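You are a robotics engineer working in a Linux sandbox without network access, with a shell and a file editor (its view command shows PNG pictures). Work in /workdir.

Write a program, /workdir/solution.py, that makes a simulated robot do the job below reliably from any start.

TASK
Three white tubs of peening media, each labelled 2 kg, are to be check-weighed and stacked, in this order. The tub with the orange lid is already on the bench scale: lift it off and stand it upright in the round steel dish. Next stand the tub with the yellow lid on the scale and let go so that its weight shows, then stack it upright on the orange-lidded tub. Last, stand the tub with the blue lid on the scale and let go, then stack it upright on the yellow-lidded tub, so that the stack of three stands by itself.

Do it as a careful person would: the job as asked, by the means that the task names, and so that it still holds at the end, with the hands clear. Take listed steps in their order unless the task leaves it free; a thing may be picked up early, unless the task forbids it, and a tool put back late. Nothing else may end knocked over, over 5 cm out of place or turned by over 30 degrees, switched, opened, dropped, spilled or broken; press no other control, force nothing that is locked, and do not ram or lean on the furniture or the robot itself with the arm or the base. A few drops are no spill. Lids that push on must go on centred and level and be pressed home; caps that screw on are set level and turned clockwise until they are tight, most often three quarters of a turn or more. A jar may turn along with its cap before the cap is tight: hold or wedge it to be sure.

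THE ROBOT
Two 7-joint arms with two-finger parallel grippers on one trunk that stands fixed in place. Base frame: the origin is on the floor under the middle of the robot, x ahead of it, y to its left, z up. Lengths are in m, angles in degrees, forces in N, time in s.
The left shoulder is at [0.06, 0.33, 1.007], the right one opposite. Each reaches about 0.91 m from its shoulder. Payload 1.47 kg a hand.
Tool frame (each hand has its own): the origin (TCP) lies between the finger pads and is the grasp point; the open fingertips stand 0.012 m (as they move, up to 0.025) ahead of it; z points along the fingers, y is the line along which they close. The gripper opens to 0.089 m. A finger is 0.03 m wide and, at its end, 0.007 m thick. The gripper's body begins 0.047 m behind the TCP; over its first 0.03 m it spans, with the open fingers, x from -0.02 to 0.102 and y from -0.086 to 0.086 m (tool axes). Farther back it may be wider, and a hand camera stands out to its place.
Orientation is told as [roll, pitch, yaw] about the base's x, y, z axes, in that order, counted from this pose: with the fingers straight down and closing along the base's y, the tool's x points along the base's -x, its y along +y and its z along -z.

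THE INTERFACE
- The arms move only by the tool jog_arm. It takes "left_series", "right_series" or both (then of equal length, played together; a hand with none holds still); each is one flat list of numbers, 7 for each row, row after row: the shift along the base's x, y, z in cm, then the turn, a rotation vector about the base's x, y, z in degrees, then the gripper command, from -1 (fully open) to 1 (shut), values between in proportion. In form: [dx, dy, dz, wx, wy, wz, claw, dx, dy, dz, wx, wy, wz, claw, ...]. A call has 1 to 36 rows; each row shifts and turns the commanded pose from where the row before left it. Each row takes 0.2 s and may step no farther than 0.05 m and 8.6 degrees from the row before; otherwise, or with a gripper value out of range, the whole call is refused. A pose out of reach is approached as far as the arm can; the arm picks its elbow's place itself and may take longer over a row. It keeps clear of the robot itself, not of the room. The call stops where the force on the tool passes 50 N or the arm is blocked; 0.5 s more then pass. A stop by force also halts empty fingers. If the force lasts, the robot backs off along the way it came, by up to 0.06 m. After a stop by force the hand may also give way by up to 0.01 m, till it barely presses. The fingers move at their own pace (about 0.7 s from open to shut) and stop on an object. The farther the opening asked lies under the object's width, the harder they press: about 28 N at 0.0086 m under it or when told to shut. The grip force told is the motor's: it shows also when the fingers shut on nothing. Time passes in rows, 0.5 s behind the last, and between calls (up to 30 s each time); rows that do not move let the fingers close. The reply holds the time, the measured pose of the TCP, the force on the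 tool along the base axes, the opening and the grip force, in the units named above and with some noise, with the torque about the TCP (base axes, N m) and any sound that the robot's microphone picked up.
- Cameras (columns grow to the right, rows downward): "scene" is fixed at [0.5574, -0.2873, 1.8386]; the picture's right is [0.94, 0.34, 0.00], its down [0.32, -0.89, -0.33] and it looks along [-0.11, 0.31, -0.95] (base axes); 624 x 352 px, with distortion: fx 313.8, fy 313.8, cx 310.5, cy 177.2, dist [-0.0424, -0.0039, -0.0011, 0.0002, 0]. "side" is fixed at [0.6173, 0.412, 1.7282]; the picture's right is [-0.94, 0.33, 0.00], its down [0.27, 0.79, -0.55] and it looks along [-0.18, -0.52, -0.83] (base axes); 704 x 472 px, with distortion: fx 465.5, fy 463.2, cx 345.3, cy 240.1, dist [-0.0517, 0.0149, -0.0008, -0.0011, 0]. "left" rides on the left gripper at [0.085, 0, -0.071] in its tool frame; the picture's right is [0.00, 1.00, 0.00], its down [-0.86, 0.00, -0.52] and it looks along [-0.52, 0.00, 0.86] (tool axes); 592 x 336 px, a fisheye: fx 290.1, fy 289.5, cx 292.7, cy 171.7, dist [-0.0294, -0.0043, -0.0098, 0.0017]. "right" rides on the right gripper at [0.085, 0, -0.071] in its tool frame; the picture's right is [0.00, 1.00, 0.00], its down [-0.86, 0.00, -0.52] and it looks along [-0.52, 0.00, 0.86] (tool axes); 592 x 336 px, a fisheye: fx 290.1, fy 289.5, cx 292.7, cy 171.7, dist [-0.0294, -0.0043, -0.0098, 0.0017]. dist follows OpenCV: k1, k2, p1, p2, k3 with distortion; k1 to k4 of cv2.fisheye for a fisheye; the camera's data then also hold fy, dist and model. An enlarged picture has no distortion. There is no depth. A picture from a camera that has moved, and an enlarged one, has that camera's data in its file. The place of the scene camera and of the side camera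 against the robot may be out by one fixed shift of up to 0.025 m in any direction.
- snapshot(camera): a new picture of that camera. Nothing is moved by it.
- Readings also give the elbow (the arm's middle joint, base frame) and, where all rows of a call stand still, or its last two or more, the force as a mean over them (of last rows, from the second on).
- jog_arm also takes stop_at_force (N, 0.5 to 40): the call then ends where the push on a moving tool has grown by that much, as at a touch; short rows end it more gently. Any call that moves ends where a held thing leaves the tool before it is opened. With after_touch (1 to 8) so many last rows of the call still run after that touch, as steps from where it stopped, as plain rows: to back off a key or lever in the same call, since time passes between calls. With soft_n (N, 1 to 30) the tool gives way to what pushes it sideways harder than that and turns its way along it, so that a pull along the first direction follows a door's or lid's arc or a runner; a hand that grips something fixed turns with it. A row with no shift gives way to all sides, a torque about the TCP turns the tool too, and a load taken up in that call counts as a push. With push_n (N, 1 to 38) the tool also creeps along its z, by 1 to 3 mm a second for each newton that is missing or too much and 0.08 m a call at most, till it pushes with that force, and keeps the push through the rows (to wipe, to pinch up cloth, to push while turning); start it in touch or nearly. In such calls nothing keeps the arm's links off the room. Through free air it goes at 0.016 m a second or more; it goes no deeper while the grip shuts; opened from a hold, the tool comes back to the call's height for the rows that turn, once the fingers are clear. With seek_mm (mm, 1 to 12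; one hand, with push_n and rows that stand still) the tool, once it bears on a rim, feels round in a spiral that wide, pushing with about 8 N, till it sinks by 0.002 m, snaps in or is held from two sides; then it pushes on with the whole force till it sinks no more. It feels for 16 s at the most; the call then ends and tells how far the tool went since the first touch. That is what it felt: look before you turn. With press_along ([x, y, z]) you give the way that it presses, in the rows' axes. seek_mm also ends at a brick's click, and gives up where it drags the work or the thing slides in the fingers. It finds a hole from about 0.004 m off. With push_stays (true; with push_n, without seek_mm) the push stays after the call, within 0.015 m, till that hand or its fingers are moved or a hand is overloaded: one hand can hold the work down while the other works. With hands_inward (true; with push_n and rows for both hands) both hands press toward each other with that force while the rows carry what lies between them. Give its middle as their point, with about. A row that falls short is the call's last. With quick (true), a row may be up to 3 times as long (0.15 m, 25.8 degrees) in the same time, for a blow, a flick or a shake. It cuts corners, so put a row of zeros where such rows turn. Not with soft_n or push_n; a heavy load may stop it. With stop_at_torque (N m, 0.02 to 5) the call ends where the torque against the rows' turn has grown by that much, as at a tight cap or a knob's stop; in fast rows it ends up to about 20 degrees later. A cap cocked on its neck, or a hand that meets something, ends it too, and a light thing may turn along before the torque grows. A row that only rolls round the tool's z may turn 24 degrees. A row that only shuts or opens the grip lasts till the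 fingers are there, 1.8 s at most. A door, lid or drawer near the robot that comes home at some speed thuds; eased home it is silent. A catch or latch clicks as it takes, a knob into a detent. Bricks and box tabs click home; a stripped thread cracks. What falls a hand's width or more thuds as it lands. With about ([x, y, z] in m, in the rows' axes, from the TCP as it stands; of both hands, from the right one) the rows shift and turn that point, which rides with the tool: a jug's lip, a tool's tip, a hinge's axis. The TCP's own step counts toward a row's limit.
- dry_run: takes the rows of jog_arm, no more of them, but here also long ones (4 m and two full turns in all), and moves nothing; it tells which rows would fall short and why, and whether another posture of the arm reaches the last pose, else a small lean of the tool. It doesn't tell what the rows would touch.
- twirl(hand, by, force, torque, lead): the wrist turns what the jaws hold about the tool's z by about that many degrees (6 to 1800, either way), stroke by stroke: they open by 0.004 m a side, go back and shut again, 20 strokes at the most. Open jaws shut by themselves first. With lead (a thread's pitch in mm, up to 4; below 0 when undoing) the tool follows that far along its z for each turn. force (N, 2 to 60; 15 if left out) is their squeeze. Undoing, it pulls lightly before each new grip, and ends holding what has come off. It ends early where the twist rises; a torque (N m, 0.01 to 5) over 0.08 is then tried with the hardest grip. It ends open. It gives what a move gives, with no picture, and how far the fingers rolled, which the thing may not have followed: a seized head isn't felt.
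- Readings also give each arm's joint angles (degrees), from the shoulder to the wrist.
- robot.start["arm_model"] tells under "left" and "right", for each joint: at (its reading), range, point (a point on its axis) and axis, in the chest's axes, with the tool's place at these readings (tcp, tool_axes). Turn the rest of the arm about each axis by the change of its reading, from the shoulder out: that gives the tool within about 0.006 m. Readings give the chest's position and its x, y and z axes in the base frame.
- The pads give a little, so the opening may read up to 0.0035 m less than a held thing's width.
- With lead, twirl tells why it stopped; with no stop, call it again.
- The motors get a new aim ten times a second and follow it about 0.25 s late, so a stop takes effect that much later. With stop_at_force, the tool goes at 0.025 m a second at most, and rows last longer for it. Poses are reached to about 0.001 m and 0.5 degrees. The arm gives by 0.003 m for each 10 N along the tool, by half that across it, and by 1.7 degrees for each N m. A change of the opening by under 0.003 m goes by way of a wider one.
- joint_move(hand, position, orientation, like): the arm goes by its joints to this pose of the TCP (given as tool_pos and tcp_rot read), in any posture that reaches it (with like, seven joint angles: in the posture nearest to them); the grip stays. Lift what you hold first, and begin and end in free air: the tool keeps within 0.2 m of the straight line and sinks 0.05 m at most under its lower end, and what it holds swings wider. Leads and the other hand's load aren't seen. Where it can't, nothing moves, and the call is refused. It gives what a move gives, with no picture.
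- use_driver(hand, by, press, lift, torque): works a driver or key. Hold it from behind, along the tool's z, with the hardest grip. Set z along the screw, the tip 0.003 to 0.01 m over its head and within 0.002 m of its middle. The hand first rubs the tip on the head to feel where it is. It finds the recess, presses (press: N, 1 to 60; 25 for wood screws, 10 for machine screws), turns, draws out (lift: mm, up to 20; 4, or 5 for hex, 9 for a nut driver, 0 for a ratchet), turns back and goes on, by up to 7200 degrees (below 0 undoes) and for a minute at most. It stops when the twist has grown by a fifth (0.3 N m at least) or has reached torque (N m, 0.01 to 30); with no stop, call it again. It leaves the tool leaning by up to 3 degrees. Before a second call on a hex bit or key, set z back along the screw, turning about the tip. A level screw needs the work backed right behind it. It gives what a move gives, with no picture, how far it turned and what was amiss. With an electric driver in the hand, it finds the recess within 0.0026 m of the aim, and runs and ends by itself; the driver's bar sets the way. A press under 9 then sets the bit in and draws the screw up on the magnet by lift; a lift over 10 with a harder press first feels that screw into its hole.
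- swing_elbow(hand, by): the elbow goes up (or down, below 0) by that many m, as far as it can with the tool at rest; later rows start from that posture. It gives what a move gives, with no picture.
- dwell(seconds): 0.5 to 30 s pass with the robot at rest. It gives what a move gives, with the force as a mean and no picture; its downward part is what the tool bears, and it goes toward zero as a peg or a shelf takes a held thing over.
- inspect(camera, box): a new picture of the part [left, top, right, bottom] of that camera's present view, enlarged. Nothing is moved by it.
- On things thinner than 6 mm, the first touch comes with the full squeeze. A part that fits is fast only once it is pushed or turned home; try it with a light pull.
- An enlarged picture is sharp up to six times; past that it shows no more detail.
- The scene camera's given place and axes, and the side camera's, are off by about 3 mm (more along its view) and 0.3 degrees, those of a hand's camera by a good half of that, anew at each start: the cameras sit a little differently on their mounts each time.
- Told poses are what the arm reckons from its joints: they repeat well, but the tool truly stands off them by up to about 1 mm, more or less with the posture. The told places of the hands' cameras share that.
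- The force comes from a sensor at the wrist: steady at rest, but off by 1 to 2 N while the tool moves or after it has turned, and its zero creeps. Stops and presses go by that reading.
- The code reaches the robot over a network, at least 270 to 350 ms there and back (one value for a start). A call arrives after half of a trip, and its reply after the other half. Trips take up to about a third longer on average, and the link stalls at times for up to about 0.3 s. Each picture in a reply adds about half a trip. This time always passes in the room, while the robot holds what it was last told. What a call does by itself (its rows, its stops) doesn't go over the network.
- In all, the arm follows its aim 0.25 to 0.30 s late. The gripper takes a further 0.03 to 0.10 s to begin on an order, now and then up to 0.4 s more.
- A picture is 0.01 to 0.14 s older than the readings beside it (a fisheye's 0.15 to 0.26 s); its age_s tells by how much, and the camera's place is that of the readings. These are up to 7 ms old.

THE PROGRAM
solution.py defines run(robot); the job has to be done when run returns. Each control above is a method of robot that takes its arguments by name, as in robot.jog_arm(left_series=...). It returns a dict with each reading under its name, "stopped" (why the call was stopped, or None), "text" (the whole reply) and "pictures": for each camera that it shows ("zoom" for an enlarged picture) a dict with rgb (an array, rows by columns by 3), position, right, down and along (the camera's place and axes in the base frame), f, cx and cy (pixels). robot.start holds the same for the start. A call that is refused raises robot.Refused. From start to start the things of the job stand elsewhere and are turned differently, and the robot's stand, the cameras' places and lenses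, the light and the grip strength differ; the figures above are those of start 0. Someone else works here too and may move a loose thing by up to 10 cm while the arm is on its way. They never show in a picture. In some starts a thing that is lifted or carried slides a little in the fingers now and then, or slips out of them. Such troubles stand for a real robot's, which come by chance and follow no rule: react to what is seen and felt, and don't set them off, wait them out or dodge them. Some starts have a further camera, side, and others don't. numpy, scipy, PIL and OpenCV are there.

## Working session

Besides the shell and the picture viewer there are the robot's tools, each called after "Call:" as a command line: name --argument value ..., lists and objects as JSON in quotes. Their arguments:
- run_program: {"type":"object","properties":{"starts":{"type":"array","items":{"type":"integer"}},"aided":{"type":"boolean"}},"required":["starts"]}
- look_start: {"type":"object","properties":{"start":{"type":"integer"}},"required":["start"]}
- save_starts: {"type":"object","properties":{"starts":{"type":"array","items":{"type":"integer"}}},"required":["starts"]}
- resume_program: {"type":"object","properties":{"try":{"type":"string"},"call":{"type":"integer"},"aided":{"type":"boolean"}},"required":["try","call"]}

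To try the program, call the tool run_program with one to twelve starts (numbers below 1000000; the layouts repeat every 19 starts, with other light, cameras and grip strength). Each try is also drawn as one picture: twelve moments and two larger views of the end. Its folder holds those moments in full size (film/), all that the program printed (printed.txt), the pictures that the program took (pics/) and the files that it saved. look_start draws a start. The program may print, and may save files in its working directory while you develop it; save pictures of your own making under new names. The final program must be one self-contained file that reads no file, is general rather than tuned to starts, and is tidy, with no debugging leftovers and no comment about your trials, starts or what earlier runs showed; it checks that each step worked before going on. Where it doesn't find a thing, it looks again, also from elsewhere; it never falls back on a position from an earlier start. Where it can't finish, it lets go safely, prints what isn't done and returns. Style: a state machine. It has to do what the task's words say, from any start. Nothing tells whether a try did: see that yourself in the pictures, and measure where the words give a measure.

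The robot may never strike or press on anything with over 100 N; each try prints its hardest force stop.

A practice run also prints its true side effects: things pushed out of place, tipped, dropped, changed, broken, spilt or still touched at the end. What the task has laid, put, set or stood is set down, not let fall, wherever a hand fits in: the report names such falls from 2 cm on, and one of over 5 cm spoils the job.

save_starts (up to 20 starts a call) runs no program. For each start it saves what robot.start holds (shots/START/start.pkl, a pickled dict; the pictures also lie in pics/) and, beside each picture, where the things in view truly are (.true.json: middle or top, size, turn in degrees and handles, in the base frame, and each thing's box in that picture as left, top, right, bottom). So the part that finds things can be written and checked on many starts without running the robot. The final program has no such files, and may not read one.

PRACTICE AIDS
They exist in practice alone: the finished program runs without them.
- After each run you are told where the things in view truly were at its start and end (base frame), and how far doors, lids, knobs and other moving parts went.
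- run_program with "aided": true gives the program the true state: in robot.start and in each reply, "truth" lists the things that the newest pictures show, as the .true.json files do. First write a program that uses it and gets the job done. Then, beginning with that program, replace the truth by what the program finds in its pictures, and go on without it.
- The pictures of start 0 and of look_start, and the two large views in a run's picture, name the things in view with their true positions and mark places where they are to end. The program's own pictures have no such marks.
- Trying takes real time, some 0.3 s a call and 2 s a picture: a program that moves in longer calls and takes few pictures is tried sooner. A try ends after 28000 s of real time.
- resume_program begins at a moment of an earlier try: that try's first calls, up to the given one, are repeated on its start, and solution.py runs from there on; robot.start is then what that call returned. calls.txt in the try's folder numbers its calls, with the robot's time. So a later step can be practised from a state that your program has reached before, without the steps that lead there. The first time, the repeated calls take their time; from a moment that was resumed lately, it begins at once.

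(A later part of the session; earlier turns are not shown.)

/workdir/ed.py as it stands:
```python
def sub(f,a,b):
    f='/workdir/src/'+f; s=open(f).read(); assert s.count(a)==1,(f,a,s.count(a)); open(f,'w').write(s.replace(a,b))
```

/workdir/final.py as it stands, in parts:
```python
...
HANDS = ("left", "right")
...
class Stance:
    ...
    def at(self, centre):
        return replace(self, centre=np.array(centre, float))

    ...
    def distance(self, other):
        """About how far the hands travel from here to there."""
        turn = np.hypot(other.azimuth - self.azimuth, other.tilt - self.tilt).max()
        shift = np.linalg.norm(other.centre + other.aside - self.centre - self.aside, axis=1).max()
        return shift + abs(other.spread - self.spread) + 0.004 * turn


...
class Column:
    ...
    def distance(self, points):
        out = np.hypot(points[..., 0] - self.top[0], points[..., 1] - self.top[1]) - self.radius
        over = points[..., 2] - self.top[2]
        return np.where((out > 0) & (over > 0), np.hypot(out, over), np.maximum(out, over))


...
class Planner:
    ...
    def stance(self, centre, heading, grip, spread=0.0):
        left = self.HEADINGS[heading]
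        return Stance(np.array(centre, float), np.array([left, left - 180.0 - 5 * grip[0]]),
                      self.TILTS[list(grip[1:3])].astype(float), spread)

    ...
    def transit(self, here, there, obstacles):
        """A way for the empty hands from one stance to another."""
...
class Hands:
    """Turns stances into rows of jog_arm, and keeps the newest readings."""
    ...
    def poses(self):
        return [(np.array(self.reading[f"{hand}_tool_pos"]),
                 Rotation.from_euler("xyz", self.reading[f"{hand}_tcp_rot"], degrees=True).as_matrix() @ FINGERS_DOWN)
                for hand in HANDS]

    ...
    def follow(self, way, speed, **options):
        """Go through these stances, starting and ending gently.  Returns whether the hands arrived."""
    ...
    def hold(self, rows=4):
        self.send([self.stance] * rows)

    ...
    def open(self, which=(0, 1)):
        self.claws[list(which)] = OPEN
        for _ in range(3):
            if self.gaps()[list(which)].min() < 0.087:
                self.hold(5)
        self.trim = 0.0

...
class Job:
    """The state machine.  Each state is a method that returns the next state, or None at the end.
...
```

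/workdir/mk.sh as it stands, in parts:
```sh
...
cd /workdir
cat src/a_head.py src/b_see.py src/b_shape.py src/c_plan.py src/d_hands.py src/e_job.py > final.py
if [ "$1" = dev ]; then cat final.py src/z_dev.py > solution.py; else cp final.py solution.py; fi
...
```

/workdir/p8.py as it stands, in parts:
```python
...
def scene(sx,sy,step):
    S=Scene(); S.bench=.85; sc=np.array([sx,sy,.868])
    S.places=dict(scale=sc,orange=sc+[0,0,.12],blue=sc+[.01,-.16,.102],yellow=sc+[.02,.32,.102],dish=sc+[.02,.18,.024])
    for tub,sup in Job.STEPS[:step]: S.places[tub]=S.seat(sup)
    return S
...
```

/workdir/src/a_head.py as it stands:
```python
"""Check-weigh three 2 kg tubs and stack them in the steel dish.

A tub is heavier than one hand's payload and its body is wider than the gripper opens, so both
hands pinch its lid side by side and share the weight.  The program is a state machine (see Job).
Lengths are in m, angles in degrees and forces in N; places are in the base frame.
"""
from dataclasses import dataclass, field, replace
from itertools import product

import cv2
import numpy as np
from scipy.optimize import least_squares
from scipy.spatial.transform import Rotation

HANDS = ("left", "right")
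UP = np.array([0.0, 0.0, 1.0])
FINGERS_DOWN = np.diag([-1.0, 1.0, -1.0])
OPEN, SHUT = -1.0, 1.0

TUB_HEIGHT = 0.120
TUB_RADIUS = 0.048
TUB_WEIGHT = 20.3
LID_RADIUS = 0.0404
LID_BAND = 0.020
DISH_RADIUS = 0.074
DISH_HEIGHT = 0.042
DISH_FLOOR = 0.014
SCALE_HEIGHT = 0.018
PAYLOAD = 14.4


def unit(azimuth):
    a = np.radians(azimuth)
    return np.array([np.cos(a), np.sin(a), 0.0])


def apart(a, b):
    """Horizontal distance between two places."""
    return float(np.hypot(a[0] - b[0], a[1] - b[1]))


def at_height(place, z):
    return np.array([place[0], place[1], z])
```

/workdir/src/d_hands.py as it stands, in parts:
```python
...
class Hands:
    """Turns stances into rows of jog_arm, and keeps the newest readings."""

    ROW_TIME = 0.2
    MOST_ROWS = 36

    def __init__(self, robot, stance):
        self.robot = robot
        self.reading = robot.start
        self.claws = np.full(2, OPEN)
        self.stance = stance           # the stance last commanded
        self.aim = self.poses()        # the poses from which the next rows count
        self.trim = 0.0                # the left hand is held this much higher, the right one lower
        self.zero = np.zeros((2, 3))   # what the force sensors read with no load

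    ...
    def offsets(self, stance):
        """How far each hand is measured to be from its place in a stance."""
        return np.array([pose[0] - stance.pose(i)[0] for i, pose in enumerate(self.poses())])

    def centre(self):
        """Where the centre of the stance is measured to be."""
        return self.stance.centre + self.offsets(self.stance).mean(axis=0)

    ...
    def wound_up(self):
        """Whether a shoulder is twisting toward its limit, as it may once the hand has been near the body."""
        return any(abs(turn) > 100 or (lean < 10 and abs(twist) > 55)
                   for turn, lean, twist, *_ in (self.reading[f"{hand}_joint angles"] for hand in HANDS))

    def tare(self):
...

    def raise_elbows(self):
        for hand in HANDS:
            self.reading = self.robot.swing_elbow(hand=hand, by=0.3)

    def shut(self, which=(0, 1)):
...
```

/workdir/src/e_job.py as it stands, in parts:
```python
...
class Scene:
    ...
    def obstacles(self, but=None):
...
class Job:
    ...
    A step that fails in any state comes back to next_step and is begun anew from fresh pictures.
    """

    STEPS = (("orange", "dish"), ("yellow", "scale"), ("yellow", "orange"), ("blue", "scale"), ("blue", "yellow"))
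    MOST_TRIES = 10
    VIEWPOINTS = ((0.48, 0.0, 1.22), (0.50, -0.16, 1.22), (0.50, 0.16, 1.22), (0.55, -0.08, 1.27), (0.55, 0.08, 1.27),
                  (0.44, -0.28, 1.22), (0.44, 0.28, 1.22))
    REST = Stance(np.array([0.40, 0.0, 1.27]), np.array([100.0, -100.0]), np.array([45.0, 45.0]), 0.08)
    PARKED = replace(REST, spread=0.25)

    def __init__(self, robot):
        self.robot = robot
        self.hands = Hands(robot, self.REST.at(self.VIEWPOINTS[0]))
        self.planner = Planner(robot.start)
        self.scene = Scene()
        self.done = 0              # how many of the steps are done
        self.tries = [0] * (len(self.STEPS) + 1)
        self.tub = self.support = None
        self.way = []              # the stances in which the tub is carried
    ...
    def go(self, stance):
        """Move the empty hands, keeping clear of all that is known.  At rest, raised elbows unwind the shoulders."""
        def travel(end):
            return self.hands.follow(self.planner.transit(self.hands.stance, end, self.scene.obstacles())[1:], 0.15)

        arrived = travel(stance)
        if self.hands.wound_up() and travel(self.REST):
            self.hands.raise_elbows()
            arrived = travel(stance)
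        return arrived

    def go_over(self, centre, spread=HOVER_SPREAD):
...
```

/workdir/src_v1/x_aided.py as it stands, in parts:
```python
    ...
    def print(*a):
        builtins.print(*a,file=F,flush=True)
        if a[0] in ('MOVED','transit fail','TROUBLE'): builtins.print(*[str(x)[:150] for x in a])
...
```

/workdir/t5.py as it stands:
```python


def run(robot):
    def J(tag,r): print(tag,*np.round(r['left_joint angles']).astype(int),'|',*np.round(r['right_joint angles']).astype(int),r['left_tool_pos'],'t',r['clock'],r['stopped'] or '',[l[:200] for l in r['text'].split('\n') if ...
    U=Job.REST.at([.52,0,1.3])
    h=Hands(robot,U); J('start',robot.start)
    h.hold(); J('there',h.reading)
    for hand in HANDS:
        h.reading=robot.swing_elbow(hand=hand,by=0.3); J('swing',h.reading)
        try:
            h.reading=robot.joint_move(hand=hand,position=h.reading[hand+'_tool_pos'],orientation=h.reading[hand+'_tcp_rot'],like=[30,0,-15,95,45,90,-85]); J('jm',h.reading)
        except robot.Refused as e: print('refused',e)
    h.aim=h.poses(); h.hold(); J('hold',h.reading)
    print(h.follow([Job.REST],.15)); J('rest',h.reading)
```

View /workdir/runs/024_start22/film.png

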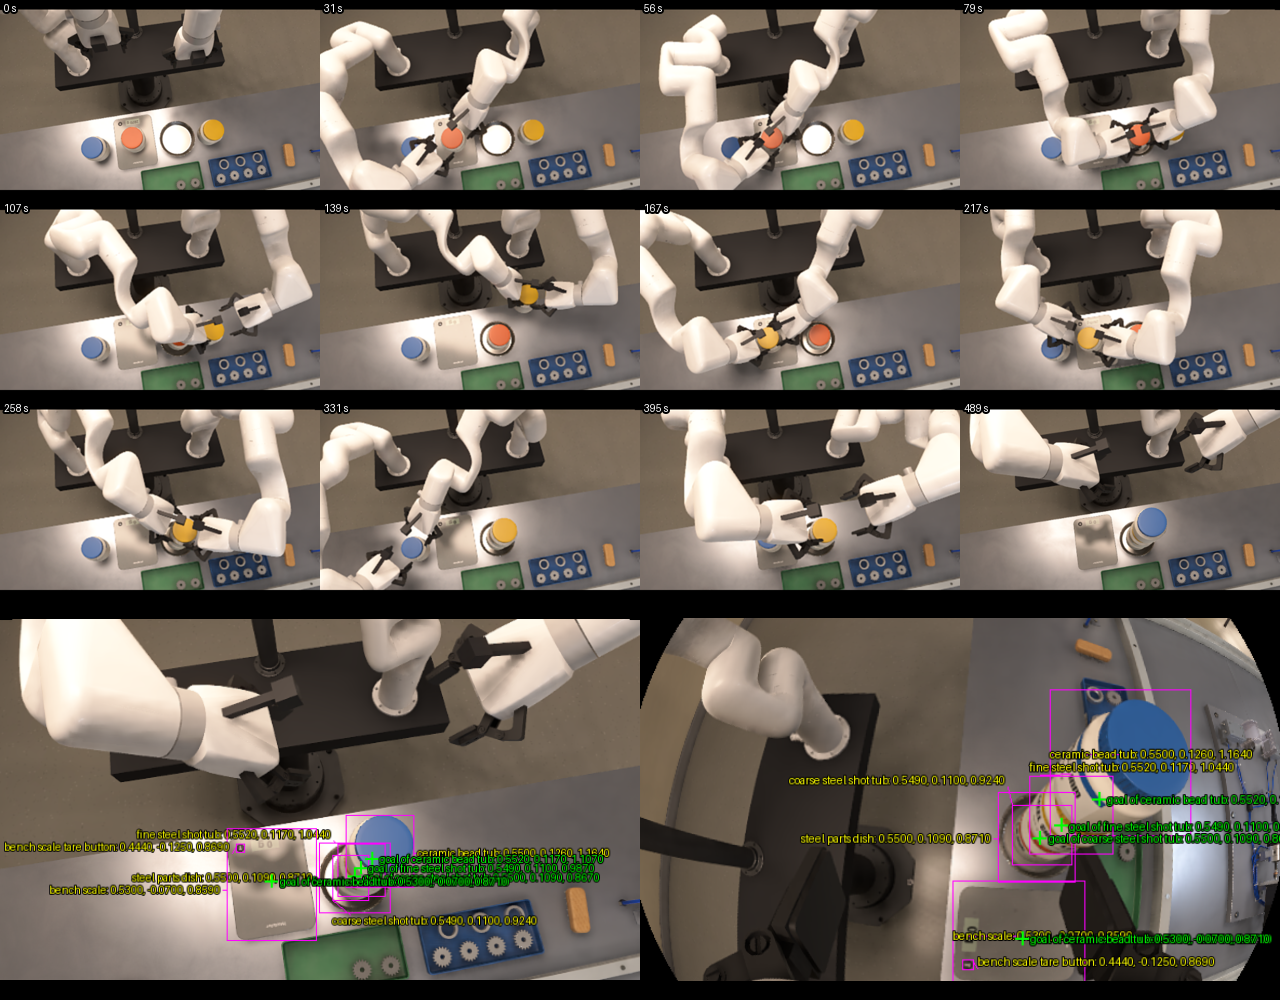

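```bash
cd /workdir && cp solution.py fallback_v1.py && cat sm.py jl.py lg.py && python3 sm.py 'runs/018_start*' && head -c 1500 runs/024_start22/calls.txt
```

```text
import sys,re,glob
# one line per carry: min gaps, max load, stops
for d in sys.argv[1:]:
  for f in sorted(glob.glob(d+'/log.txt')):
    print(f); out=[]; cur=None
    for l in open(f):
        w=l.split()
        if l.startswith('grip'): cur=dict(n=w[1][0]+'>'+w[2][0],g=[],m=0,s=[],t=0,lat=0); out.append(cur)
        m=re.search(r'#(\d+) .*F(\[\[.*?\]\]) gap (\S+) (\S+)',l)
        if m and cur:
            F=eval(m.group(2)); g=(float(m.group(3)),float(m.group(4)))
            if max(g)<0.087:
                cur['g'].append(g); cur['m']=max(cur['m'],-F[0][2],-F[1][2]); cur['lat']=max(cur['lat'],(F[0][0]**2+F[0][1]**2)**.5)
                t=re.search(r'tilt (\d+)',l); cur['t']=max(cur['t'],int(t.group(1)) if t else 0)
            if 'stopped' in l: cur['s'].append('#'+m.group(1)+('LOST' if 'left the tool' in l else 'F' if 'force' in l else l[l.index('stopped'):][:60]))
        if '!!' in l or l.startswith(('turn_back','let_go','make_room')) or (l.startswith('search') and out): (cur['s'] if cur else out).append(l.strip()[:70] if '!!' in l else w[0])
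    for c in out:
        if isinstance(c,str): print('  ',c); continue
        g=c['g'] or [(0,0)]
        print(f"  {c['n']} gap {g[0][0]*1e3:.0f}/{g[0][1]*1e3:.0f}>{g[-1][0]*1e3:.0f}/{g[-1][1]*1e3:.0f} load {c['m']:.1f} lat {c['lat']:.0f} tilt {c['t']}",*c['s'])
import json,sys,glob,numpy as np
np.set_printoptions(precision=0,suppress=True,linewidth=170)
for d in sys.argv[1:]:
  for f in sorted(glob.glob(d+'/joints.json')):
    J=json.load(open(f)); 
    for h in (2,3):
        q=np.array([j[h] for j in J]); print(f[5:-12],'LR'[h-2],'min',q.min(0),'max',q.max(0))
import sys,re
# lg.py file [from_call to_call]
L=open(sys.argv[1]).read().split('\n'); a,b=(int(x) for x in sys.argv[2:4]) if len(sys.argv)>2 else (0,9999)
n=0
for l in L:
    m=re.match(r'\s+#(\d+)',l)
    if m: n=int(m.group(1))
    if a<=n<=b:
        l=re.sub(r'stopped in row (\d+) \((\w)\w+ hand\): ',r'STOP\1\2 ',l).replace('the force on the tool changed by as much as wa','force').replace(', ',',').replace(' trim 0.0','').replace('gap 0.0889 0.0889','')
        print(re.sub(' +',' ',l)[:190])
runs/018_start17/log.txt
  o>d gap 76/77>76/74 load 13.5 lat 8 tilt 0
  y>s gap 76/77>0/0 load 12.7 lat 3 tilt 2 #51LOST
  y>s gap 76/77>76/76 load 15.1 lat 4 tilt 4
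  y>o gap 76/77>76/75 load 13.5 lat 6 tilt 1
  b>s gap 76/77>72/77 load 13.1 lat 9 tilt 1
  b>y gap 76/77>75/77 load 12.3 lat 4 tilt 0
runs/018_start18/log.txt
  o>d gap 76/77>76/77 load 12.5 lat 5 tilt 1
  y>s gap 77/76>74/76 load 14.2 lat 8 tilt 1
  y>o gap 76/76>0/0 load 13.3 lat 5 tilt 0 #82LOST
  y>o gap 77/77>77/77 load 14.8 lat 3 tilt 1
  b>s gap 78/74>78/74 load 13.4 lat 5 tilt 1
  b>y gap 78/76>75/75 load 15.1 lat 6 tilt 2
runs/018_start2/log.txt
  o>d gap 78/76>53/0 load 18.8 lat 3 tilt 1 !! MOVED dish [550, 60, 892] [539, 40, 965] tilt 38 #20LOST !! MOVED orange [535, -66, 988] [544, -70, 988] tilt 0 search let_go_safely
runs/018_start9/log.txt
  o>d gap 77/78>72/77 load 13.4 lat 5 tilt 1
  y>s gap 76/78>72/77 load 14.5 lat 8 tilt 1
  y>o gap 76/78>0/10 load 10.6 lat 2 tilt 0 #90LOST
  y>o gap 77/77>77/72 load 14.0 lat 7 tilt 1
  b>s gap 77/77>77/77 load 14.1 lat 3 tilt 1
  b>y gap 78/77>67/0 load 15.1 lat 8 tilt 18 #171LOST
  b>y gap 78/77>77/73 load 14.8 lat 4 tilt 1
1 4.2 s jog_arm
2 6.9 s jog_arm
3 7.3 s snapshot
4 7.9 s snapshot
5 16.1 s jog_arm
6 16.5 s snapshot
7 17.1 s snapshot
8 23.8 s jog_arm
9 24.2 s snapshot
10 24.8 s snapshot
11 31.1 s jog_arm
12 37.3 s jog_arm
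13 39.3 s swing_elbow
14 40.8 s swing_elbow
15 47.0 s jog_arm
16 47.4 s snapshot
17 48.0 s snapshot
18 50.5 s jog_arm
19 55.6 s jog_arm
20 56.0 s snapshot
21 56.6 s snapshot
22 59.0 s jog_arm
23 61.7 s jog_arm
24 65.9 s jog_arm
25 66.3 s snapshot
26 66.9 s snapshot
27 71.4 s jog_arm
28 71.8 s snapshot
29 72.5 s snapshot
30 75.0 s jog_arm
31 78.7 s jog_arm
32 80.8 s jog_arm
33 83.0 s jog_arm
34 85.5 s jog_arm
35 89.1 s jog_arm
36 89.5 s snapshot
37 90.1 s snapshot
38 97.6 s jog_arm
39 98.0 s snapshot
40 98.7 s snapshot
41 107.2 s jog_arm
42 107.6 s snapshot
43 108.2 s snapshot
44 114.2 s jog_arm
45 114.6 s snapshot
46 115.2 s snapshot
47 117.7 s jog_arm
48 122.8 s jog_arm
49 123.2 s snapshot
50 123.8 s snapshot
51 126.5 s jog_arm
52 129.2 s jog_arm
53 131.1 s jog_arm
54 132.9 s jog_arm
55 134.6 s jog_arm
56 139.1 s jog_arm
57 145.2 s jog_arm
58 149.0 s jog_arm
59 149.4 s snapshot
60 150.0 s snapshot
61 154.5 s jog_arm
62 154.9 s snapshot
63 155.5 s snapshot
64 158.2 s jog_arm
65 160.7 s jog_arm
66 162.8 s jog_arm
67 164.9 s jog_arm
68 167.0 s jog_arm
69 169.2 s jog_arm
70 172.8 s jog_arm
71 175.7 s dwell
72 176.1 s snapshot
73 176.8 s snapshot
74 183.4 s jog_arm
75 188.7 s jog_arm
76 189.9 s swing_elbow
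77 191.2 s swing_elbow
78 196.5 s jog_arm
79 197.0 s snapshot
80 197.
```

```bash
cd /workdir && sed -i 's/\[.52,0,1.3\]/[.55,0,1.3]/' t5.py && cat final.py t5.py > solution.py && python3 - <<'E'
import json
J=json.load(open('runs/021_start2/joints.json'))
for j in J:
    if 85<=j[0]<=112: print(j[0],j[1],[round(x) for x in j[2]],[round(x) for x in j[3]],j[4])
E
sed -n 120,130p runs/021_start2/calls.txt
```

```text
86 carry [-104, -12, 141, 116, 89, 31, -102] [19, 10, -16, 106, 38, 76, -115] [0.5182, -0.101, 0.994]
89 lower [-103, -11, 140, 118, 89, 30, -102] [19, 9, -16, 107, 37, 76, -114] [0.5149, -0.0959, 0.9939]
90 lower [-103, -12, 140, 118, 91, 31, -105] [19, 10, -16, 108, 38, 75, -115] [0.5147, -0.096, 0.9842]
91 lower [-103, -12, 140, 118, 92, 31, -105] [19, 10, -16, 108, 38, 74, -115] [0.5151, -0.0958, 0.9833]
92 lower [-103, -12, 140, 118, 92, 31, -106] [19, 10, -16, 108, 38, 74, -115] [0.5152, -0.0959, 0.9832]
93 lower [-106, -12, 143, 118, 92, 30, -106] [19, 10, -16, 108, 38, 74, -116] [0.5152, -0.0959, 0.9831]
94 lower [-106, -12, 143, 118, 93, 30, -106] [19, 10, -16, 108, 38, 75, -116] [0.5153, -0.0959, 0.983]
95 release [-106, -13, 143, 117, 93, 30, -106] [19, 10, -16, 108, 39, 74, -116] [0.5152, -0.0991, 0.9775]
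96 release [-102, -4, 140, 120, 79, 28, -95] [17, 8, -16, 101, 37, 83, -113] [0.508, -0.0809, 1.03]
97 verify [-102, -4, 140, 120, 79, 28, -95] [17, 8, -16, 101, 37, 83, -113] [0.508, -0.0809, 1.03]
100 check_goal [-146, -30, 131, 67, 67, 117, -112] [29, -8, 3, 111, 26, 43, -42] [0.5613, 0.1081, 1.1454]
101 check_goal [-132, 36, 158, 115, 23, 71, -55] [33, -33, -13, 114, 31, 75, -62] [0.3807, 0.1113, 1.2565]
102 check_goal [-143, 34, 164, 114, 30, 74, -60] [33, -33, -13, 114, 31, 75, -62] [0.381, 0.1113, 1.2564]
103 check_goal [-143, 34, 164, 114, 30, 74, -60] [33, -33, -13, 114, 31, 75, -62] [0.3809, 0.1113, 1.2565]
104 check_goal [-146, -30, 132, 67, 67, 117, -112] [31, -8, 1, 111, 27, 43, -42] [0.5611, 0.108, 1.1454]
107 approach [-129, -37, 138, 75, 72, 93, -110] [26, -19, -16, 137, 39, 41, -76] [0.5519, -0.0866, 1.0283]
108 approach [-124, 38, 154, 115, 18, 69, -51] [30, -32, -12, 114, 33, 76, -62] [0.3808, 0.112, 1.2559]
109 approach [-153, 32, 170, 114, 35, 77, -64] [30, -32, -12, 114, 33, 76, -62] [0.3805, 0.1117, 1.256]
110 approach [-155, 32, 171, 114, 36, 77, -64] [30, -32, -12, 114, 33, 76, -62] [0.3805, 0.1119, 1.256]
111 approach [-134, -35, 147, 75, 68, 90, -109] [26, -19, -16, 137, 39, 41, -76] [0.5513, -0.0864, 1.0281]
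120 296.5 s snapshot
121 297.0 s snapshot
122 303.4 s jog_arm
123 308.4 s jog_arm
124 309.8 s swing_elbow
125 310.9 s swing_elbow
126 316.0 s jog_arm
127 316.3 s snapshot
128 316.9 s snapshot
129 322.0 s jog_arm
130 327.9 s jog_arm
```

Call:
resume_program --try "runs/021_start2" --call 126 --aided true

```text
start 2: the program ran to its end; ended at 327 s after 7 calls; force stops 0; side effects: none; picture: runs/025_start2/film.png
truly, at the start (base frame, m): coarse steel shot tub middle [0.53, -0.12, 0.928], turned -90.0 degrees; steel parts dish middle [0.55, 0.06, 0.871], turned -90.0 degrees; fine steel shot tub middle [0.55, 0.2, 0.91], turned -90.0 degrees; bench scale middle [0.53, -0.12, 0.859], turned -90.0 degrees; ceramic bead tub middle [0.54, -0.28, 0.91], turned -90.0 degrees; bench scale tare button middle [0.444, -0.175, 0.869], slid to -0.0 (shut 0.0, open 0.002)
truly, at the end (base frame, m): coarse steel shot tub middle [0.539, -0.105, 0.928], turned -99.0 degrees; steel parts dish middle [0.539, 0.062, 0.871], turned -79.0 degrees; fine steel shot tub middle [0.55, 0.2, 0.91], turned -90.0 degrees; bench scale middle [0.53, -0.12, 0.859], turned -90.0 degrees; ceramic bead tub middle [0.54, -0.28, 0.91], turned -90.0 degrees; bench scale tare button middle [0.444, -0.175, 0.869], slid to -0.0 (shut 0.0, open 0.002)
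truly, parts that move: bench scale tare button slides from 0 (shut) to 2 (open) mm: -0 at the start, -0 to -0 on the way, -0 at the end
start -15 31 23 54 39 111 -98 | 42 0 -6 97 20 47 -33 [0.575, 0.1584, 1.1866] t 313.6  []
there -15 -1 21 80 44 86 -71 | 30 -2 -22 81 42 86 -71 [0.5307, 0.1109, 1.2862] t 316.3  []
swing -15 -1 21 80 44 86 -71 | 30 -2 -22 81 42 86 -71 [0.5307, 0.1109, 1.2861] t 317.5  []
jm -15 -1 21 80 44 86 -71 | 30 -2 -22 81 42 86 -71 [0.5307, 0.1109, 1.2861] t 319.2  []
swing -15 -1 21 80 44 86 -71 | 30 -2 -22 81 42 86 -71 [0.5307, 0.1109, 1.2861] t 320.4  []
jm -15 -1 21 80 44 86 -71 | 30 -2 -22 81 42 86 -71 [0.5307, 0.1109, 1.2862] t 321.8  []
hold -15 -1 21 80 44 86 -71 | 29 -1 -22 80 43 86 -70 [0.5305, 0.1108, 1.2851] t 323.5  []
True
rest -13 -32 14 112 52 90 -76 | 29 -32 -11 114 34 76 -63 [0.3802, 0.1109, 1.2555] t 326.6  []
```

```bash
cd /workdir && cat > t5.py <<'E'


def run(robot):
    def J(tag,r): print(tag,*np.round(r['left_joint angles']).astype(int),'|',*np.round(r['right_joint angles']).astype(int),r['left_tool_pos'],r['left_elbow'],r['right_elbow'],'t',r['clock'],r['stopped'] or '',[l[:200] for l in r['text'].split('\n') if not l.startswith(('left_','right_','left j','right j','clock','chest','truth')) and 'row 1' not in l])
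    U=Job.REST.at([.55,0,1.3])
    print({h:robot.start['arm_model'][h]['range'] for h in HANDS})
    h=Hands(robot,U); J('start',robot.start)
    h.hold(); J('there',h.reading)
    def jm(hand,like):
        try:
            h.reading=robot.joint_move(hand=hand,position=h.reading[hand+'_tool_pos'],orientation=h.reading[hand+'_tcp_rot'],like=like); J('jm',h.reading)
        except robot.Refused as e: print('refused',e)
    for likes in (([-150,0,150,80,44,86,-71],[150,0,-150,80,44,86,-71]),([150,0,-150,80,44,86,-71],[-150,0,150,80,44,86,-71])):
        for hand,like in zip(HANDS,likes): jm(hand,like)
        h.aim=h.poses(); h.hold()
        print(h.follow([Job.REST.at([.55,.1,1.2])],.15)); J('away',h.reading)
        print(h.follow([U],.15)); J('U',h.reading)
        for hand in HANDS:
            h.reading=robot.swing_elbow(hand=hand,by=0.3); J('swing',h.reading)
            jm(hand,[20,0,-15,85,45,88,-72])
        h.aim=h.poses(); h.hold(); J('hold',h.reading)
    print(h.follow([Job.REST],.15)); J('rest',h.reading)
E
cat final.py t5.py > solution.py
```

```text
(no output)
```

Call:
run_program --starts '[4]' --aided true

```text
start 4: the program ran to its end; ended at 54 s after 22 calls; force stops 0; side effects: none; picture: runs/026_start4/film.png
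truly, at the start (base frame, m): coarse steel shot tub middle [0.63, -0.07, 0.928], turned -90.0 degrees; steel parts dish middle [0.65, 0.11, 0.871], turned -90.0 degrees; fine steel shot tub middle [0.65, 0.25, 0.91], turned -90.0 degrees; bench scale middle [0.63, -0.07, 0.859], turned -90.0 degrees; ceramic bead tub middle [0.64, -0.23, 0.91], turned -90.0 degrees
truly, at the end (base frame, m): coarse steel shot tub middle [0.63, -0.07, 0.928], turned -90.0 degrees; steel parts dish middle [0.65, 0.11, 0.871], turned -90.0 degrees; fine steel shot tub middle [0.65, 0.25, 0.91], turned -90.0 degrees; bench scale middle [0.63, -0.07, 0.859], turned -90.0 degrees; ceramic bead tub middle [0.64, -0.23, 0.91], turned -90.0 degrees; bench scale tare button middle [0.544, -0.125, 0.869], slid to -0.0 (shut 0.0, open 0.002)
truly, parts that move: bench scale tare button slides from 0 (shut) to 2 (open) mm: -0 at the start, -0 to -0 on the way, -0 at the end
49, 1.301] t 8.7  []
jm 40 -2 -32 80 42 86 -70 | 21 -1 -14 80 42 86 -71 [0.5295, 0.1117, 1.2857] [0.1061, 0.3281, 1.301] [0.107, -0.3259, 1.301] t 12.9  []
True
away 34 -8 -36 100 40 82 -87 | 27 -2 -6 98 42 64 -72 [0.5304, 0.2115, 1.1858] [0.0778, 0.356, 1.3029] [0.1021, -0.3151, 1.3009] t 18.2  []
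True
U 38 -1 -30 80 42 86 -70 | 20 -1 -14 80 43 86 -71 [0.5304, 0.1116, 1.2859] [0.107, 0.327, 1.3011] [0.1069, -0.3258, 1.3009] t 21.1  []
swing 38 -1 -30 80 42 86 -70 | 20 -1 -14 80 43 86 -71 [0.5303, 0.1117, 1.286] [0.107, 0.327, 1.3011] [0.1069, -0.3258, 1.3009] t 22.3  []
jm 38 -1 -30 80 42 86 -70 | 20 -1 -14 80 43 86 -71 [0.5303, 0.1117, 1.286] [0.107, 0.327, 1.3011] [0.1069, -0.3258, 1.3009] t 23.8  []
swing 38 -1 -30 80 42 86 -70 | 20 -1 -14 80 43 86 -71 [0.5303, 0.1117, 1.286] [0.107, 0.327, 1.3011] [0.1069, -0.3258, 1.3009] t 24.9  []
jm 38 -1 -30 80 42 86 -70 | 20 -1 -14 80 43 86 -71 [0.5303, 0.1116, 1.286] [0.107, 0.327, 1.3011] [0.1069, -0.3258, 1.3009] t 26.0  []
hold 38 -1 -30 80 42 86 -70 | 20 -1 -14 80 43 86 -71 [0.5303, 0.1116, 1.286] [0.107, 0.327, 1.3011] [0.1069, -0.3258, 1.3009] t 27.7  []
jm -33 -1 38 80 44 87 -71 | 20 -1 -13 80 43 86 -70 [0.5306, 0.1117, 1.2855] [0.1068, 0.3209, 1.3009] [0.1078, -0.3261, 1.3009] t 30.8  []
jm -33 -1 38 80 44 87 -71 | 20 -1 -13 80 43 86 -70 [0.5305, 0.1116, 1.2856] [0.1068, 0.3209, 1.3009] [0.108, -0.3249, 1.3011] t 35.7  []
True
away -38 -7 29 99 49 88 -92 | 26 -2 -5 98 42 64 -71 [0.5301, 0.2106, 1.1867] [0.0831, 0.316, 1.303] [0.1002, -0.3151, 1.3021] t 41.0  []
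True
U -30 -1 36 80 44 87 -71 | 19 -1 -12 80 42 86 -71 [0.5301, 0.1103, 1.2869] [0.107, 0.3218, 1.3009] [0.1059, -0.326, 1.3011] t 43.9  []
swing -30 -1 36 80 44 87 -71 | 19 -1 -12 80 42 86 -71 [0.53, 0.1104, 1.2869] [0.107, 0.3218, 1.3009] [0.1059, -0.326, 1.3011] t 45.0  []
jm -7 -1 13 80 43 87 -71 | 19 -1 -12 80 42 86 -71 [0.5302, 0.1107, 1.2868] [0.107, 0.3239, 1.301] [0.1059, -0.326, 1.3011] t 47.0  []
swing -7 -1 13 80 43 87 -71 | 19 -1 -12 80 42 86 -71 [0.53, 0.1105, 1.287] [0.107, 0.3239, 1.301] [0.1059, -0.326, 1.3011] t 48.2  []
jm -7 -1 13 80 43 87 -71 | 19 -1 -12 80 42 86 -71 [0.53, 0.1105, 1.2869] [0.107, 0.3239, 1.301] [0.1059, -0.326, 1.3011] t 49.3  []
hold -7 -1 13 80 43 87 -71 | 19 -1 -12 80 42 86 -71 [0.5304, 0.1116, 1.2862] [0.107, 0.3239, 1.301] [0.1059, -0.326, 1.3011] t 50.9  []
True
rest -6 -32 9 112 48 87 -74 | 20 -32 -5 113 38 79 -66 [0.3801, 0.1114, 1.256] [-0.0491, 0.3109, 1.2831] [-0.0411, -0.3709, 1.2841] t 54.0  []
```

```bash
cd /workdir && head -c 1500 runs/026_start4/printed.txt; ls runs | tail -3
```

```text
{'left': [[-175.0, 175.0], [-116.0, 118.0], [-175.0, 175.0], [-3.0, 181.0], [-175.0, 175.0], [-95.0, 178.0], [-175.0, 175.0]], 'right': [[-175.0, 175.0], [-116.0, 118.0], [-175.0, 175.0], [-3.0, 181.0], [-175.0, 175.0], [-95.0, 178.0], [-175.0, 175.0]]}
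start 54 -18 -18 80 -6 117 -147 | 39 -16 3 85 1 111 -137 [0.34, 0.1944, 1.2793] [0.0469, 0.3761, 1.301] [0.0349, -0.3472, 1.3031] t 0.0  []
there 40 -1 -33 80 42 86 -70 | 21 -1 -14 80 42 86 -70 [0.5296, 0.1117, 1.286] [0.1068, 0.328, 1.3009] [0.108, -0.3249, 1.301] t 4.2  []
jm 40 -2 -32 80 42 86 -70 | 21 -1 -14 80 42 86 -70 [0.5295, 0.1116, 1.2858] [0.1061, 0.3281, 1.301] [0.108, -0.3249, 1.301] t 8.7  []
jm 40 -2 -32 80 42 86 -70 | 21 -1 -14 80 42 86 -71 [0.5295, 0.1117, 1.2857] [0.1061, 0.3281, 1.301] [0.107, -0.3259, 1.301] t 12.9  []
True
away 34 -8 -36 100 40 82 -87 | 27 -2 -6 98 42 64 -72 [0.5304, 0.2115, 1.1858] [0.0778, 0.356, 1.3029] [0.1021, -0.3151, 1.3009] t 18.2  []
True
U 38 -1 -30 80 42 86 -70 | 20 -1 -14 80 43 86 -71 [0.5304, 0.1116, 1.2859] [0.107, 0.327, 1.3011] [0.1069, -0.3258, 1.3009] t 21.1  []
swing 38 -1 -30 80 42 86 -70 | 20 -1 -14 80 43 86 -71 [0.5303, 0.1117, 1.286] [0.107, 0.327, 1.3011] [0.1069, -0.3258, 1.3009] t 22.3  []
jm 38 -1 -30 80 42 86 -70 | 20 -1 -14 80 43 86 -71 [0.5303, 0.1117, 1.286] [0.107, 0.327, 1.3011] [0.1069, -0.3258, 1.3009] t 23.8  []
swing 38 -1 -30 80 42 86 -70 | 20 -1 -14 80 43 86 -71 [0.5303, 0.1117, 1.286] [0.107, 0.327, 1.3011] [0.1069, -0.3258, 1.3009] t 24.9  []
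jm 38 024_start23
025_start2
026_start4
```

```bash
cd /workdir && python3 jl.py 'runs/01[568]_start*' 'runs/021*' && python3 - <<'E'
import json,glob
for f in ['runs/021_start2/joints.json','runs/018_start18/joints.json']:
    J=json.load(open(f)); print(f); last=None
    for j in J:
        cur=(j[2][0],j[3][0])
        if last is None or max(abs(a-b) for a,b in zip(cur,last))>22:
            print(j[0],j[1],[round(x) for x in j[2][:4]],[round(x) for x in j[3][:4]],[round(x,2) for x in j[4]],[round(x,2) for x in j[5]]); last=cur
E
```

```text
018_start17 L min [ -89.  -19.  -28.   52.  -30.   -8. -143.] max [ 39.  50. 130. 129.  73. 121.  24.]
018_start17 R min [  15.  -74. -100.   57.  -35.    4. -107.] max [159.  43.   0. 156.  74. 102.  53.]
018_start18 L min [ -66.  -20.  -28.   59.  -38.   -8. -136.] max [ 36.  42.  65. 128.  74. 116.  30.]
018_start18 R min [  26.  -60. -119.   60.   -6.   15. -111.] max [167.  40. -14. 150.  74.  99. -32.]
018_start2 L min [  -2.  -31.  -31.   76.   11.    9. -110.] max [ 28.  18.  24. 134.  50. 112. -17.]
018_start2 R min [  21.  -34.  -53.   50.   27.   34. -139.] max [ 62.  45.  -7. 122.  66. 120. -52.]
018_start9 L min [  -3.  -38. -113.   49.   16.    3. -135.] max [144.  49.  13. 132. 116. 118. -32.]
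018_start9 R min [  10.  -22.  -86.   45.   28.   30. -131.] max [ 88.  56. -28. 135.  87. 122. -41.]
021_start2 L min [-162.  -48.  -23.   63.  -41.   -7. -144.] max [ 50.  72. 175. 146.  93. 127.  37.]
021_start2 R min [   0.  -40.  -61.   50.    7.   20. -149.] max [ 76.  44.  15. 140.  73. 127. -15.]
runs/021_start2/joints.json
1 begin [17, -9, 19, 123] [21, 42, -32, 52] [0.5, -0.02, 1.09] [0.57, -0.1, 1.09]
2 approach [11, 35, 10, 70] [49, -15, -29, 133] [0.57, -0.02, 1.03] [0.52, -0.12, 1.03]
26 approach [-51, -24, 96, 122] [25, 38, -41, 67] [0.48, -0.11, 1.03] [0.56, -0.18, 1.03]
27 approach [13, -32, -2, 113] [43, -35, -19, 115] [0.38, 0.11, 1.26] [0.38, -0.11, 1.26]
30 approach [-52, -21, 97, 123] [21, 36, -33, 68] [0.48, -0.11, 1.03] [0.56, -0.18, 1.03]
42 carry [-1, -16, 34, 141] [37, 38, -27, 67] [0.51, 0.08, 1.02] [0.56, 0.03, 1.01]
54 check_goal [-100, -6, 138, 118] [34, 11, -36, 99] [0.51, -0.09, 1.03] [0.55, -0.19, 1.03]
55 check_goal [-124, 38, 154, 116] [37, -34, -16, 114] [0.38, 0.11, 1.26] [0.38, -0.11, 1.26]
56 check_goal [-153, 32, 170, 114] [37, -34, -16, 114] [0.38, 0.11, 1.26] [0.38, -0.11, 1.26]
58 check_goal [-104, -6, 142, 118] [18, 10, -18, 99] [0.51, -0.09, 1.03] [0.54, -0.19, 1.03]
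62 approach [-133, 36, 159, 115] [29, -32, -11, 114] [0.38, 0.11, 1.26] [0.38, -0.11, 1.26]
68 approach [-160, -46, 127, 69] [61, 16, -16, 103] [0.58, 0.24, 1.01] [0.52, 0.15, 1.01]
69 approach [-130, 36, 157, 115] [58, -39, -27, 115] [0.38, 0.11, 1.26] [0.38, -0.11, 1.26]
71 approach [-141, 34, 163, 114] [34, -33, -14, 114] [0.38, 0.11, 1.26] [0.38, -0.11, 1.26]
83 carry [-102, 6, 150, 133] [20, -20, -13, 139] [0.4, -0.1, 0.99] [0.41, -0.17, 0.99]
100 check_goal [-146, -30, 131, 67] [29, -8, 3, 111] [0.56, 0.11, 1.15] [0.51, 0.01, 1.15]
137 check_goal [-99, -3, 143, 124] [21, 40, -35, 61] [0.49, -0.1, 1.03] [0.57, -0.17, 1.03]
138 check_goal [-77, 45, 158, 121] [37, -19, -28, 97] [0.27, -0.03, 1.26] [0.35, -0.15, 1.26]
140 check_goal [-148, 33, 167, 114] [23, -32, -7, 113] [0.38, 0.11, 1.26] [0.38, -0.11, 1.26]
142 check_goal [-110, 39, 175, 123] [39, -20, -29, 97] [0.27, -0.03, 1.26] [0.35, -0.15, 1.26]
146 approach [-108, -25, 158, 98] [10, 42, -42, 62] [0.5, -0.24, 1.02] [0.57, -0.32, 1.02]
147 approach [-105, 46, 145, 116] [37, -34, -16, 114] [0.38, 0.11, 1.26] [0.38, -0.11, 1.26]
148 approach [-138, 34, 161, 114] [37, -34, -16, 114] [0.38, 0.11, 1.26] [0.38, -0.11, 1.26]
150 approach [-100, -26, 149, 98] [1, 37, -25, 63] [0.5, -0.24, 1.02] [0.57, -0.32, 1.02]
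155 approach [-136, 35, 160, 115] [20, -32, -6, 113] [0.38, 0.11, 1.26] [0.38, -0.11, 1.26]
157 approach [-97, -29, 146, 97] [0, 42, -25, 57] [0.5, -0.25, 1.01] [0.58, -0.32, 1.01]
177 release [-63, -9, 108, 125] [14, 37, -21, 64] [0.49, -0.11, 1.02] [0.57, -0.17, 1.02]
181 check_goal [38, -14, -23, 100] [23, 20, -11, 58] [0.52, 0.11, 1.26] [0.55, 0.01, 1.26]
184 approach [-56, -11, 101, 128] [12, 42, -22, 58] [0.49, -0.11, 1.03] [0.57, -0.17, 1.03]
185 approach [27, -46, 21, 126] [24, -17, -20, 98] [0.28, -0.03, 1.26] [0.35, -0.15, 1.26]
186 approach [50, -36, -22, 115] [10, -31, 0, 113] [0.38, 0.11, 1.26] [0.38, -0.11, 1.26]
189 approach [17, -48, 26, 125] [26, -17, -21, 98] [0.28, -0.03, 1.26] [0.35, -0.15, 1.26]
190 approach [-55, -14, 101, 128] [14, 43, -27, 57] [0.49, -0.11, 1.03] [0.57, -0.18, 1.03]
194 grip [-85, -18, 132, 127] [19, 40, -27, 71] [0.5, -0.12, 0.97] [0.55, -0.16, 0.97]
201 release [-25, -8, 70, 122] [10, 40, -23, 50] [0.49, -0.1, 1.1] [0.57, -0.18, 1.1]
204 check_goal [0, -9, 6, 95] [32, 21, -25, 58] [0.53, 0.11, 1.26] [0.55, 0.01, 1.26]
207 approach [-86, -20, 128, 109] [17, 41, -43, 66] [0.53, -0.14, 1.03] [0.59, -0.23, 1.03]
208 approach [16, -31, -3, 113] [31, -33, -12, 114] [0.38, 0.11, 1.26] [0.38, -0.11, 1.26]
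220 carry [-17, 30, 68, 96] [37, 24, -61, 85] [0.55, -0.15, 1.11] [0.57, -0.22, 1.11]
221 carry [11, 22, 35, 114] [27, 42, -52, 74] [0.54, -0.15, 0.99] [0.58, -0.22, 1.0]
242 carry [-12, 20, 61, 102] [30, 32, -58, 73] [0.55, -0.15, 1.11] [0.57, -0.21, 1.11]
244 carry [-62, 11, 96, 94] [47, 22, -61, 70] [0.54, -0.03, 1.23] [0.56, -0.1, 1.23]
247 carry [-90, 27, 119, 103] [56, 25, -58, 67] [0.53, 0.1, 1.23] [0.55, 0.02, 1.22]
262 finish [-137, 34, 161, 114] [61, -40, -29, 116] [0.38, 0.11, 1.26] [0.38, -0.11, 1.26]
runs/018_start18/joints.json
1 begin [27, -20, -14, 110] [35, -21, -20, 111] [0.46, 0.11, 1.21] [0.46, -0.11, 1.21]
42 approach [-1, 41, -23, 62] [65, 32, -27, 85] [0.62, 0.3, 1.02] [0.58, 0.2, 1.02]
52 carry [24, 7, -14, 114] [77, -12, -36, 139] [0.48, 0.08, 1.0] [0.45, 0.02, 1.0]
60 lower [28, 36, -11, 76] [100, -10, -81, 128] [0.59, -0.05, 0.98] [0.56, -0.11, 0.98]
69 check_goal [8, 30, -18, 59] [74, 24, -62, 81] [0.62, 0.16, 1.15] [0.59, 0.05, 1.15]
76 grip [27, 42, -12, 67] [112, -11, -94, 125] [0.6, -0.06, 0.98] [0.57, -0.12, 0.98]
87 check_goal [14, 14, -19, 84] [166, -37, -117, 68] [0.6, 0.16, 1.15] [0.6, 0.05, 1.15]
90 approach [33, 20, -11, 94] [122, -28, -105, 103] [0.59, -0.05, 1.03] [0.59, -0.15, 1.04]
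105 carry [16, 14, -18, 89] [167, -38, -119, 72] [0.6, 0.14, 1.11] [0.6, 0.07, 1.11]
119 approach [21, 25, 28, 97] [135, -54, -113, 64] [0.56, -0.19, 1.03] [0.62, -0.28, 1.03]
145 release [-7, 5, 45, 124] [146, -54, -110, 68] [0.54, -0.06, 1.03] [0.61, -0.13, 1.02]
149 check_goal [17, 10, -22, 71] [58, 27, -57, 60] [0.6, 0.16, 1.27] [0.59, 0.06, 1.27]
152 approach [-8, 4, 46, 128] [147, -58, -107, 65] [0.54, -0.05, 1.03] [0.61, -0.13, 1.03]
156 grip [24, 12, 10, 125] [144, -59, -108, 75] [0.56, -0.06, 0.98] [0.6, -0.11, 0.98]
161 carry [-27, 3, 65, 113] [139, -48, -102, 72] [0.56, -0.06, 1.11] [0.59, -0.12, 1.11]
165 carry [-50, 14, 61, 80] [161, -32, -111, 70] [0.6, 0.14, 1.24] [0.6, 0.07, 1.23]
178 finish [-66, -18, 39, 87] [118, -20, -77, 80] [0.44, 0.22, 1.29] [0.46, -0.01, 1.29]
```

```bash
cd /workdir && grep -n -i "stopped\|short\|limit" runs/016_start4/log.txt | head -12 | cut -c1-330; echo; grep -n -i "stopped\|short\|limit" runs/016_start14/log.txt | head -8| cut -c1-330; echo; grep -l -i "limit" runs/*/log.txt; grep -h "^right_joint\|joint" runs/016_start4/printed.txt | head; ls runs/017_start4; cat runs/017_start4/printed.txt | cut -c1-260 | head -30
```

```text
calls.txt
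film
film.png
printed.txt
solution.py
clock: 239.8
left_tool_pos: [0.6335, 0.2719, 1.0313]
left_tcp_rot: [-0.2, 54.8, 82.5]
left_contact_force: [0.2, 0.2, 0.6]
left_wrist_torque: [0.06, 0.0, 0.01]
left_finger_gap: 0.0888
left_gripper_force: 0.0
left_joint angles: [-16.3, 30.8, 3.5, 77.0, 48.6, 95.1, -116.2]
left_elbow: [0.248, 0.382, 1.2321]
right_tool_pos: [0.6186, 0.1529, 1.0346]
right_tcp_rot: [-0.4, 34.7, -101.2]
right_contact_force: [-0.1, 0.2, 0.3]
right_wrist_torque: [-0.06, -0.01, -0.01]
right_finger_gap: 0.0888
right_gripper_force: 0.0
right_joint angles: [175.8, -65.1, -94.6, 64.7, -53.9, 63.7, -20.1]
right_elbow: [0.331, -0.298, 1.1261]
right hand out of reach, approached as far as the arm can: row 15 (row 15: joint 1 at its end (1 is at the shoulder); short by 0.014 m and 1.0 degrees)
left joints allow a turn about the tool's z of: [60.0, -290.0]
right joints allow a turn about the tool's z of: [190.0, -150.0]
chest position: [-0.0001, -0.0, 1.007]
chest axes: [[1.0, 0.0, 0.0001], [0.0, 1.0, 0.0], [-0.0001, 0.0, 1.0]]
clock: 241.2
left_tool_pos: [0.6335, 0.2716, 1.0316]
left_tcp_rot: [-0.3, 54.8, 82.5]
left_contact_force: [0.1, 0.2, 0.8]
left_mean force: [0.13, 0.22, 0.76]
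left_wrist_torque: [0.1, -0.01, 0.02]
left_finger_gap: 0.0888
left_gripper_force: 0.1
```

```bash
cd /workdir && cat ed.py && python3 - <<'E'
from ed import sub
sub('d_hands.py','''        """Whether a shoulder is twisting toward its limit, as it may once the hand has been near the body."""
        return any(abs(turn) > 100 or (lean < 10 and abs(twist) > 55)
                   for turn, lean, twist, *_ in (self.reading[f"{hand}_joint angles"] for hand in HANDS))
''','''        """The hands whose shoulder has twisted far toward its limits, as it may when the upper arm stands upright."""
        angles = {hand: self.reading[f"{hand}_joint angles"] for hand in HANDS}
        return [hand for hand in HANDS if abs(angles[hand][0]) + abs(angles[hand][2]) > 175]
''')
sub('d_hands.py','''    def raise_elbows(self):
        for hand in HANDS:
            self.reading = self.robot.swing_elbow(hand=hand, by=0.3)
''','''    def unwind(self):
        """Twist the shoulders back.  While the upper arms stand upright, this hardly moves the hands."""
        for hand in self.wound_up():
            self.reading = self.robot.swing_elbow(hand=hand, by=0.3)
            with suppress(self.robot.Refused):
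                self.reading = self.robot.joint_move(hand=hand, position=self.reading[f"{hand}_tool_pos"],
                                                     orientation=self.reading[f"{hand}_tcp_rot"], like=self.EASY_POSTURE)
        self.aim = self.poses()
''')
sub('d_hands.py','''    MOST_ROWS = 36
''','''    MOST_ROWS = 36
    EASY_POSTURE = [25, 0, -15, 85, 45, 88, -72]
''')
sub('a_head.py','from dataclasses','from contextlib import suppress\nfrom dataclasses')
sub('e_job.py','''        """Move the empty hands, keeping clear of all that is known.  At rest, raised elbows unwind the shoulders."""
        def travel(end):
            return self.hands.follow(self.planner.transit(self.hands.stance, end, self.scene.obstacles())[1:], 0.15)

        arrived = travel(stance)
        if self.hands.wound_up() and travel(self.REST):
            self.hands.raise_elbows()
            arrived = travel(stance)
        return arrived
''','''        """Move the empty hands, keeping clear of all that is known.  Before a long way, unwind the shoulders."""
        def travel(end):
            return self.hands.follow(self.planner.transit(self.hands.stance, end, self.scene.obstacles())[1:], 0.15)

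        free_air = all(top[2] < self.UNWINDING.centre[2] - 0.15 for top in self.scene.places.values())
        if self.hands.wound_up() and free_air and self.hands.stance.distance(stance) > 0.06:
            travel(self.UNWINDING)
            if np.abs(self.hands.offsets(self.UNWINDING)).max() < 0.04:
                self.hands.unwind()
        return travel(stance)
''')
sub('e_job.py','''    PARKED = replace(REST, spread=0.25)
''','''    PARKED = replace(REST, spread=0.25)
    UNWINDING = REST.at([0.55, 0.0, 1.3])
''')
E
./mk.sh dev
```

```text
def sub(f,a,b):
    f='/workdir/src/'+f; s=open(f).read(); assert s.count(a)==1,(f,a,s.count(a)); open(f,'w').write(s.replace(a,b))
1110 solution.py
```

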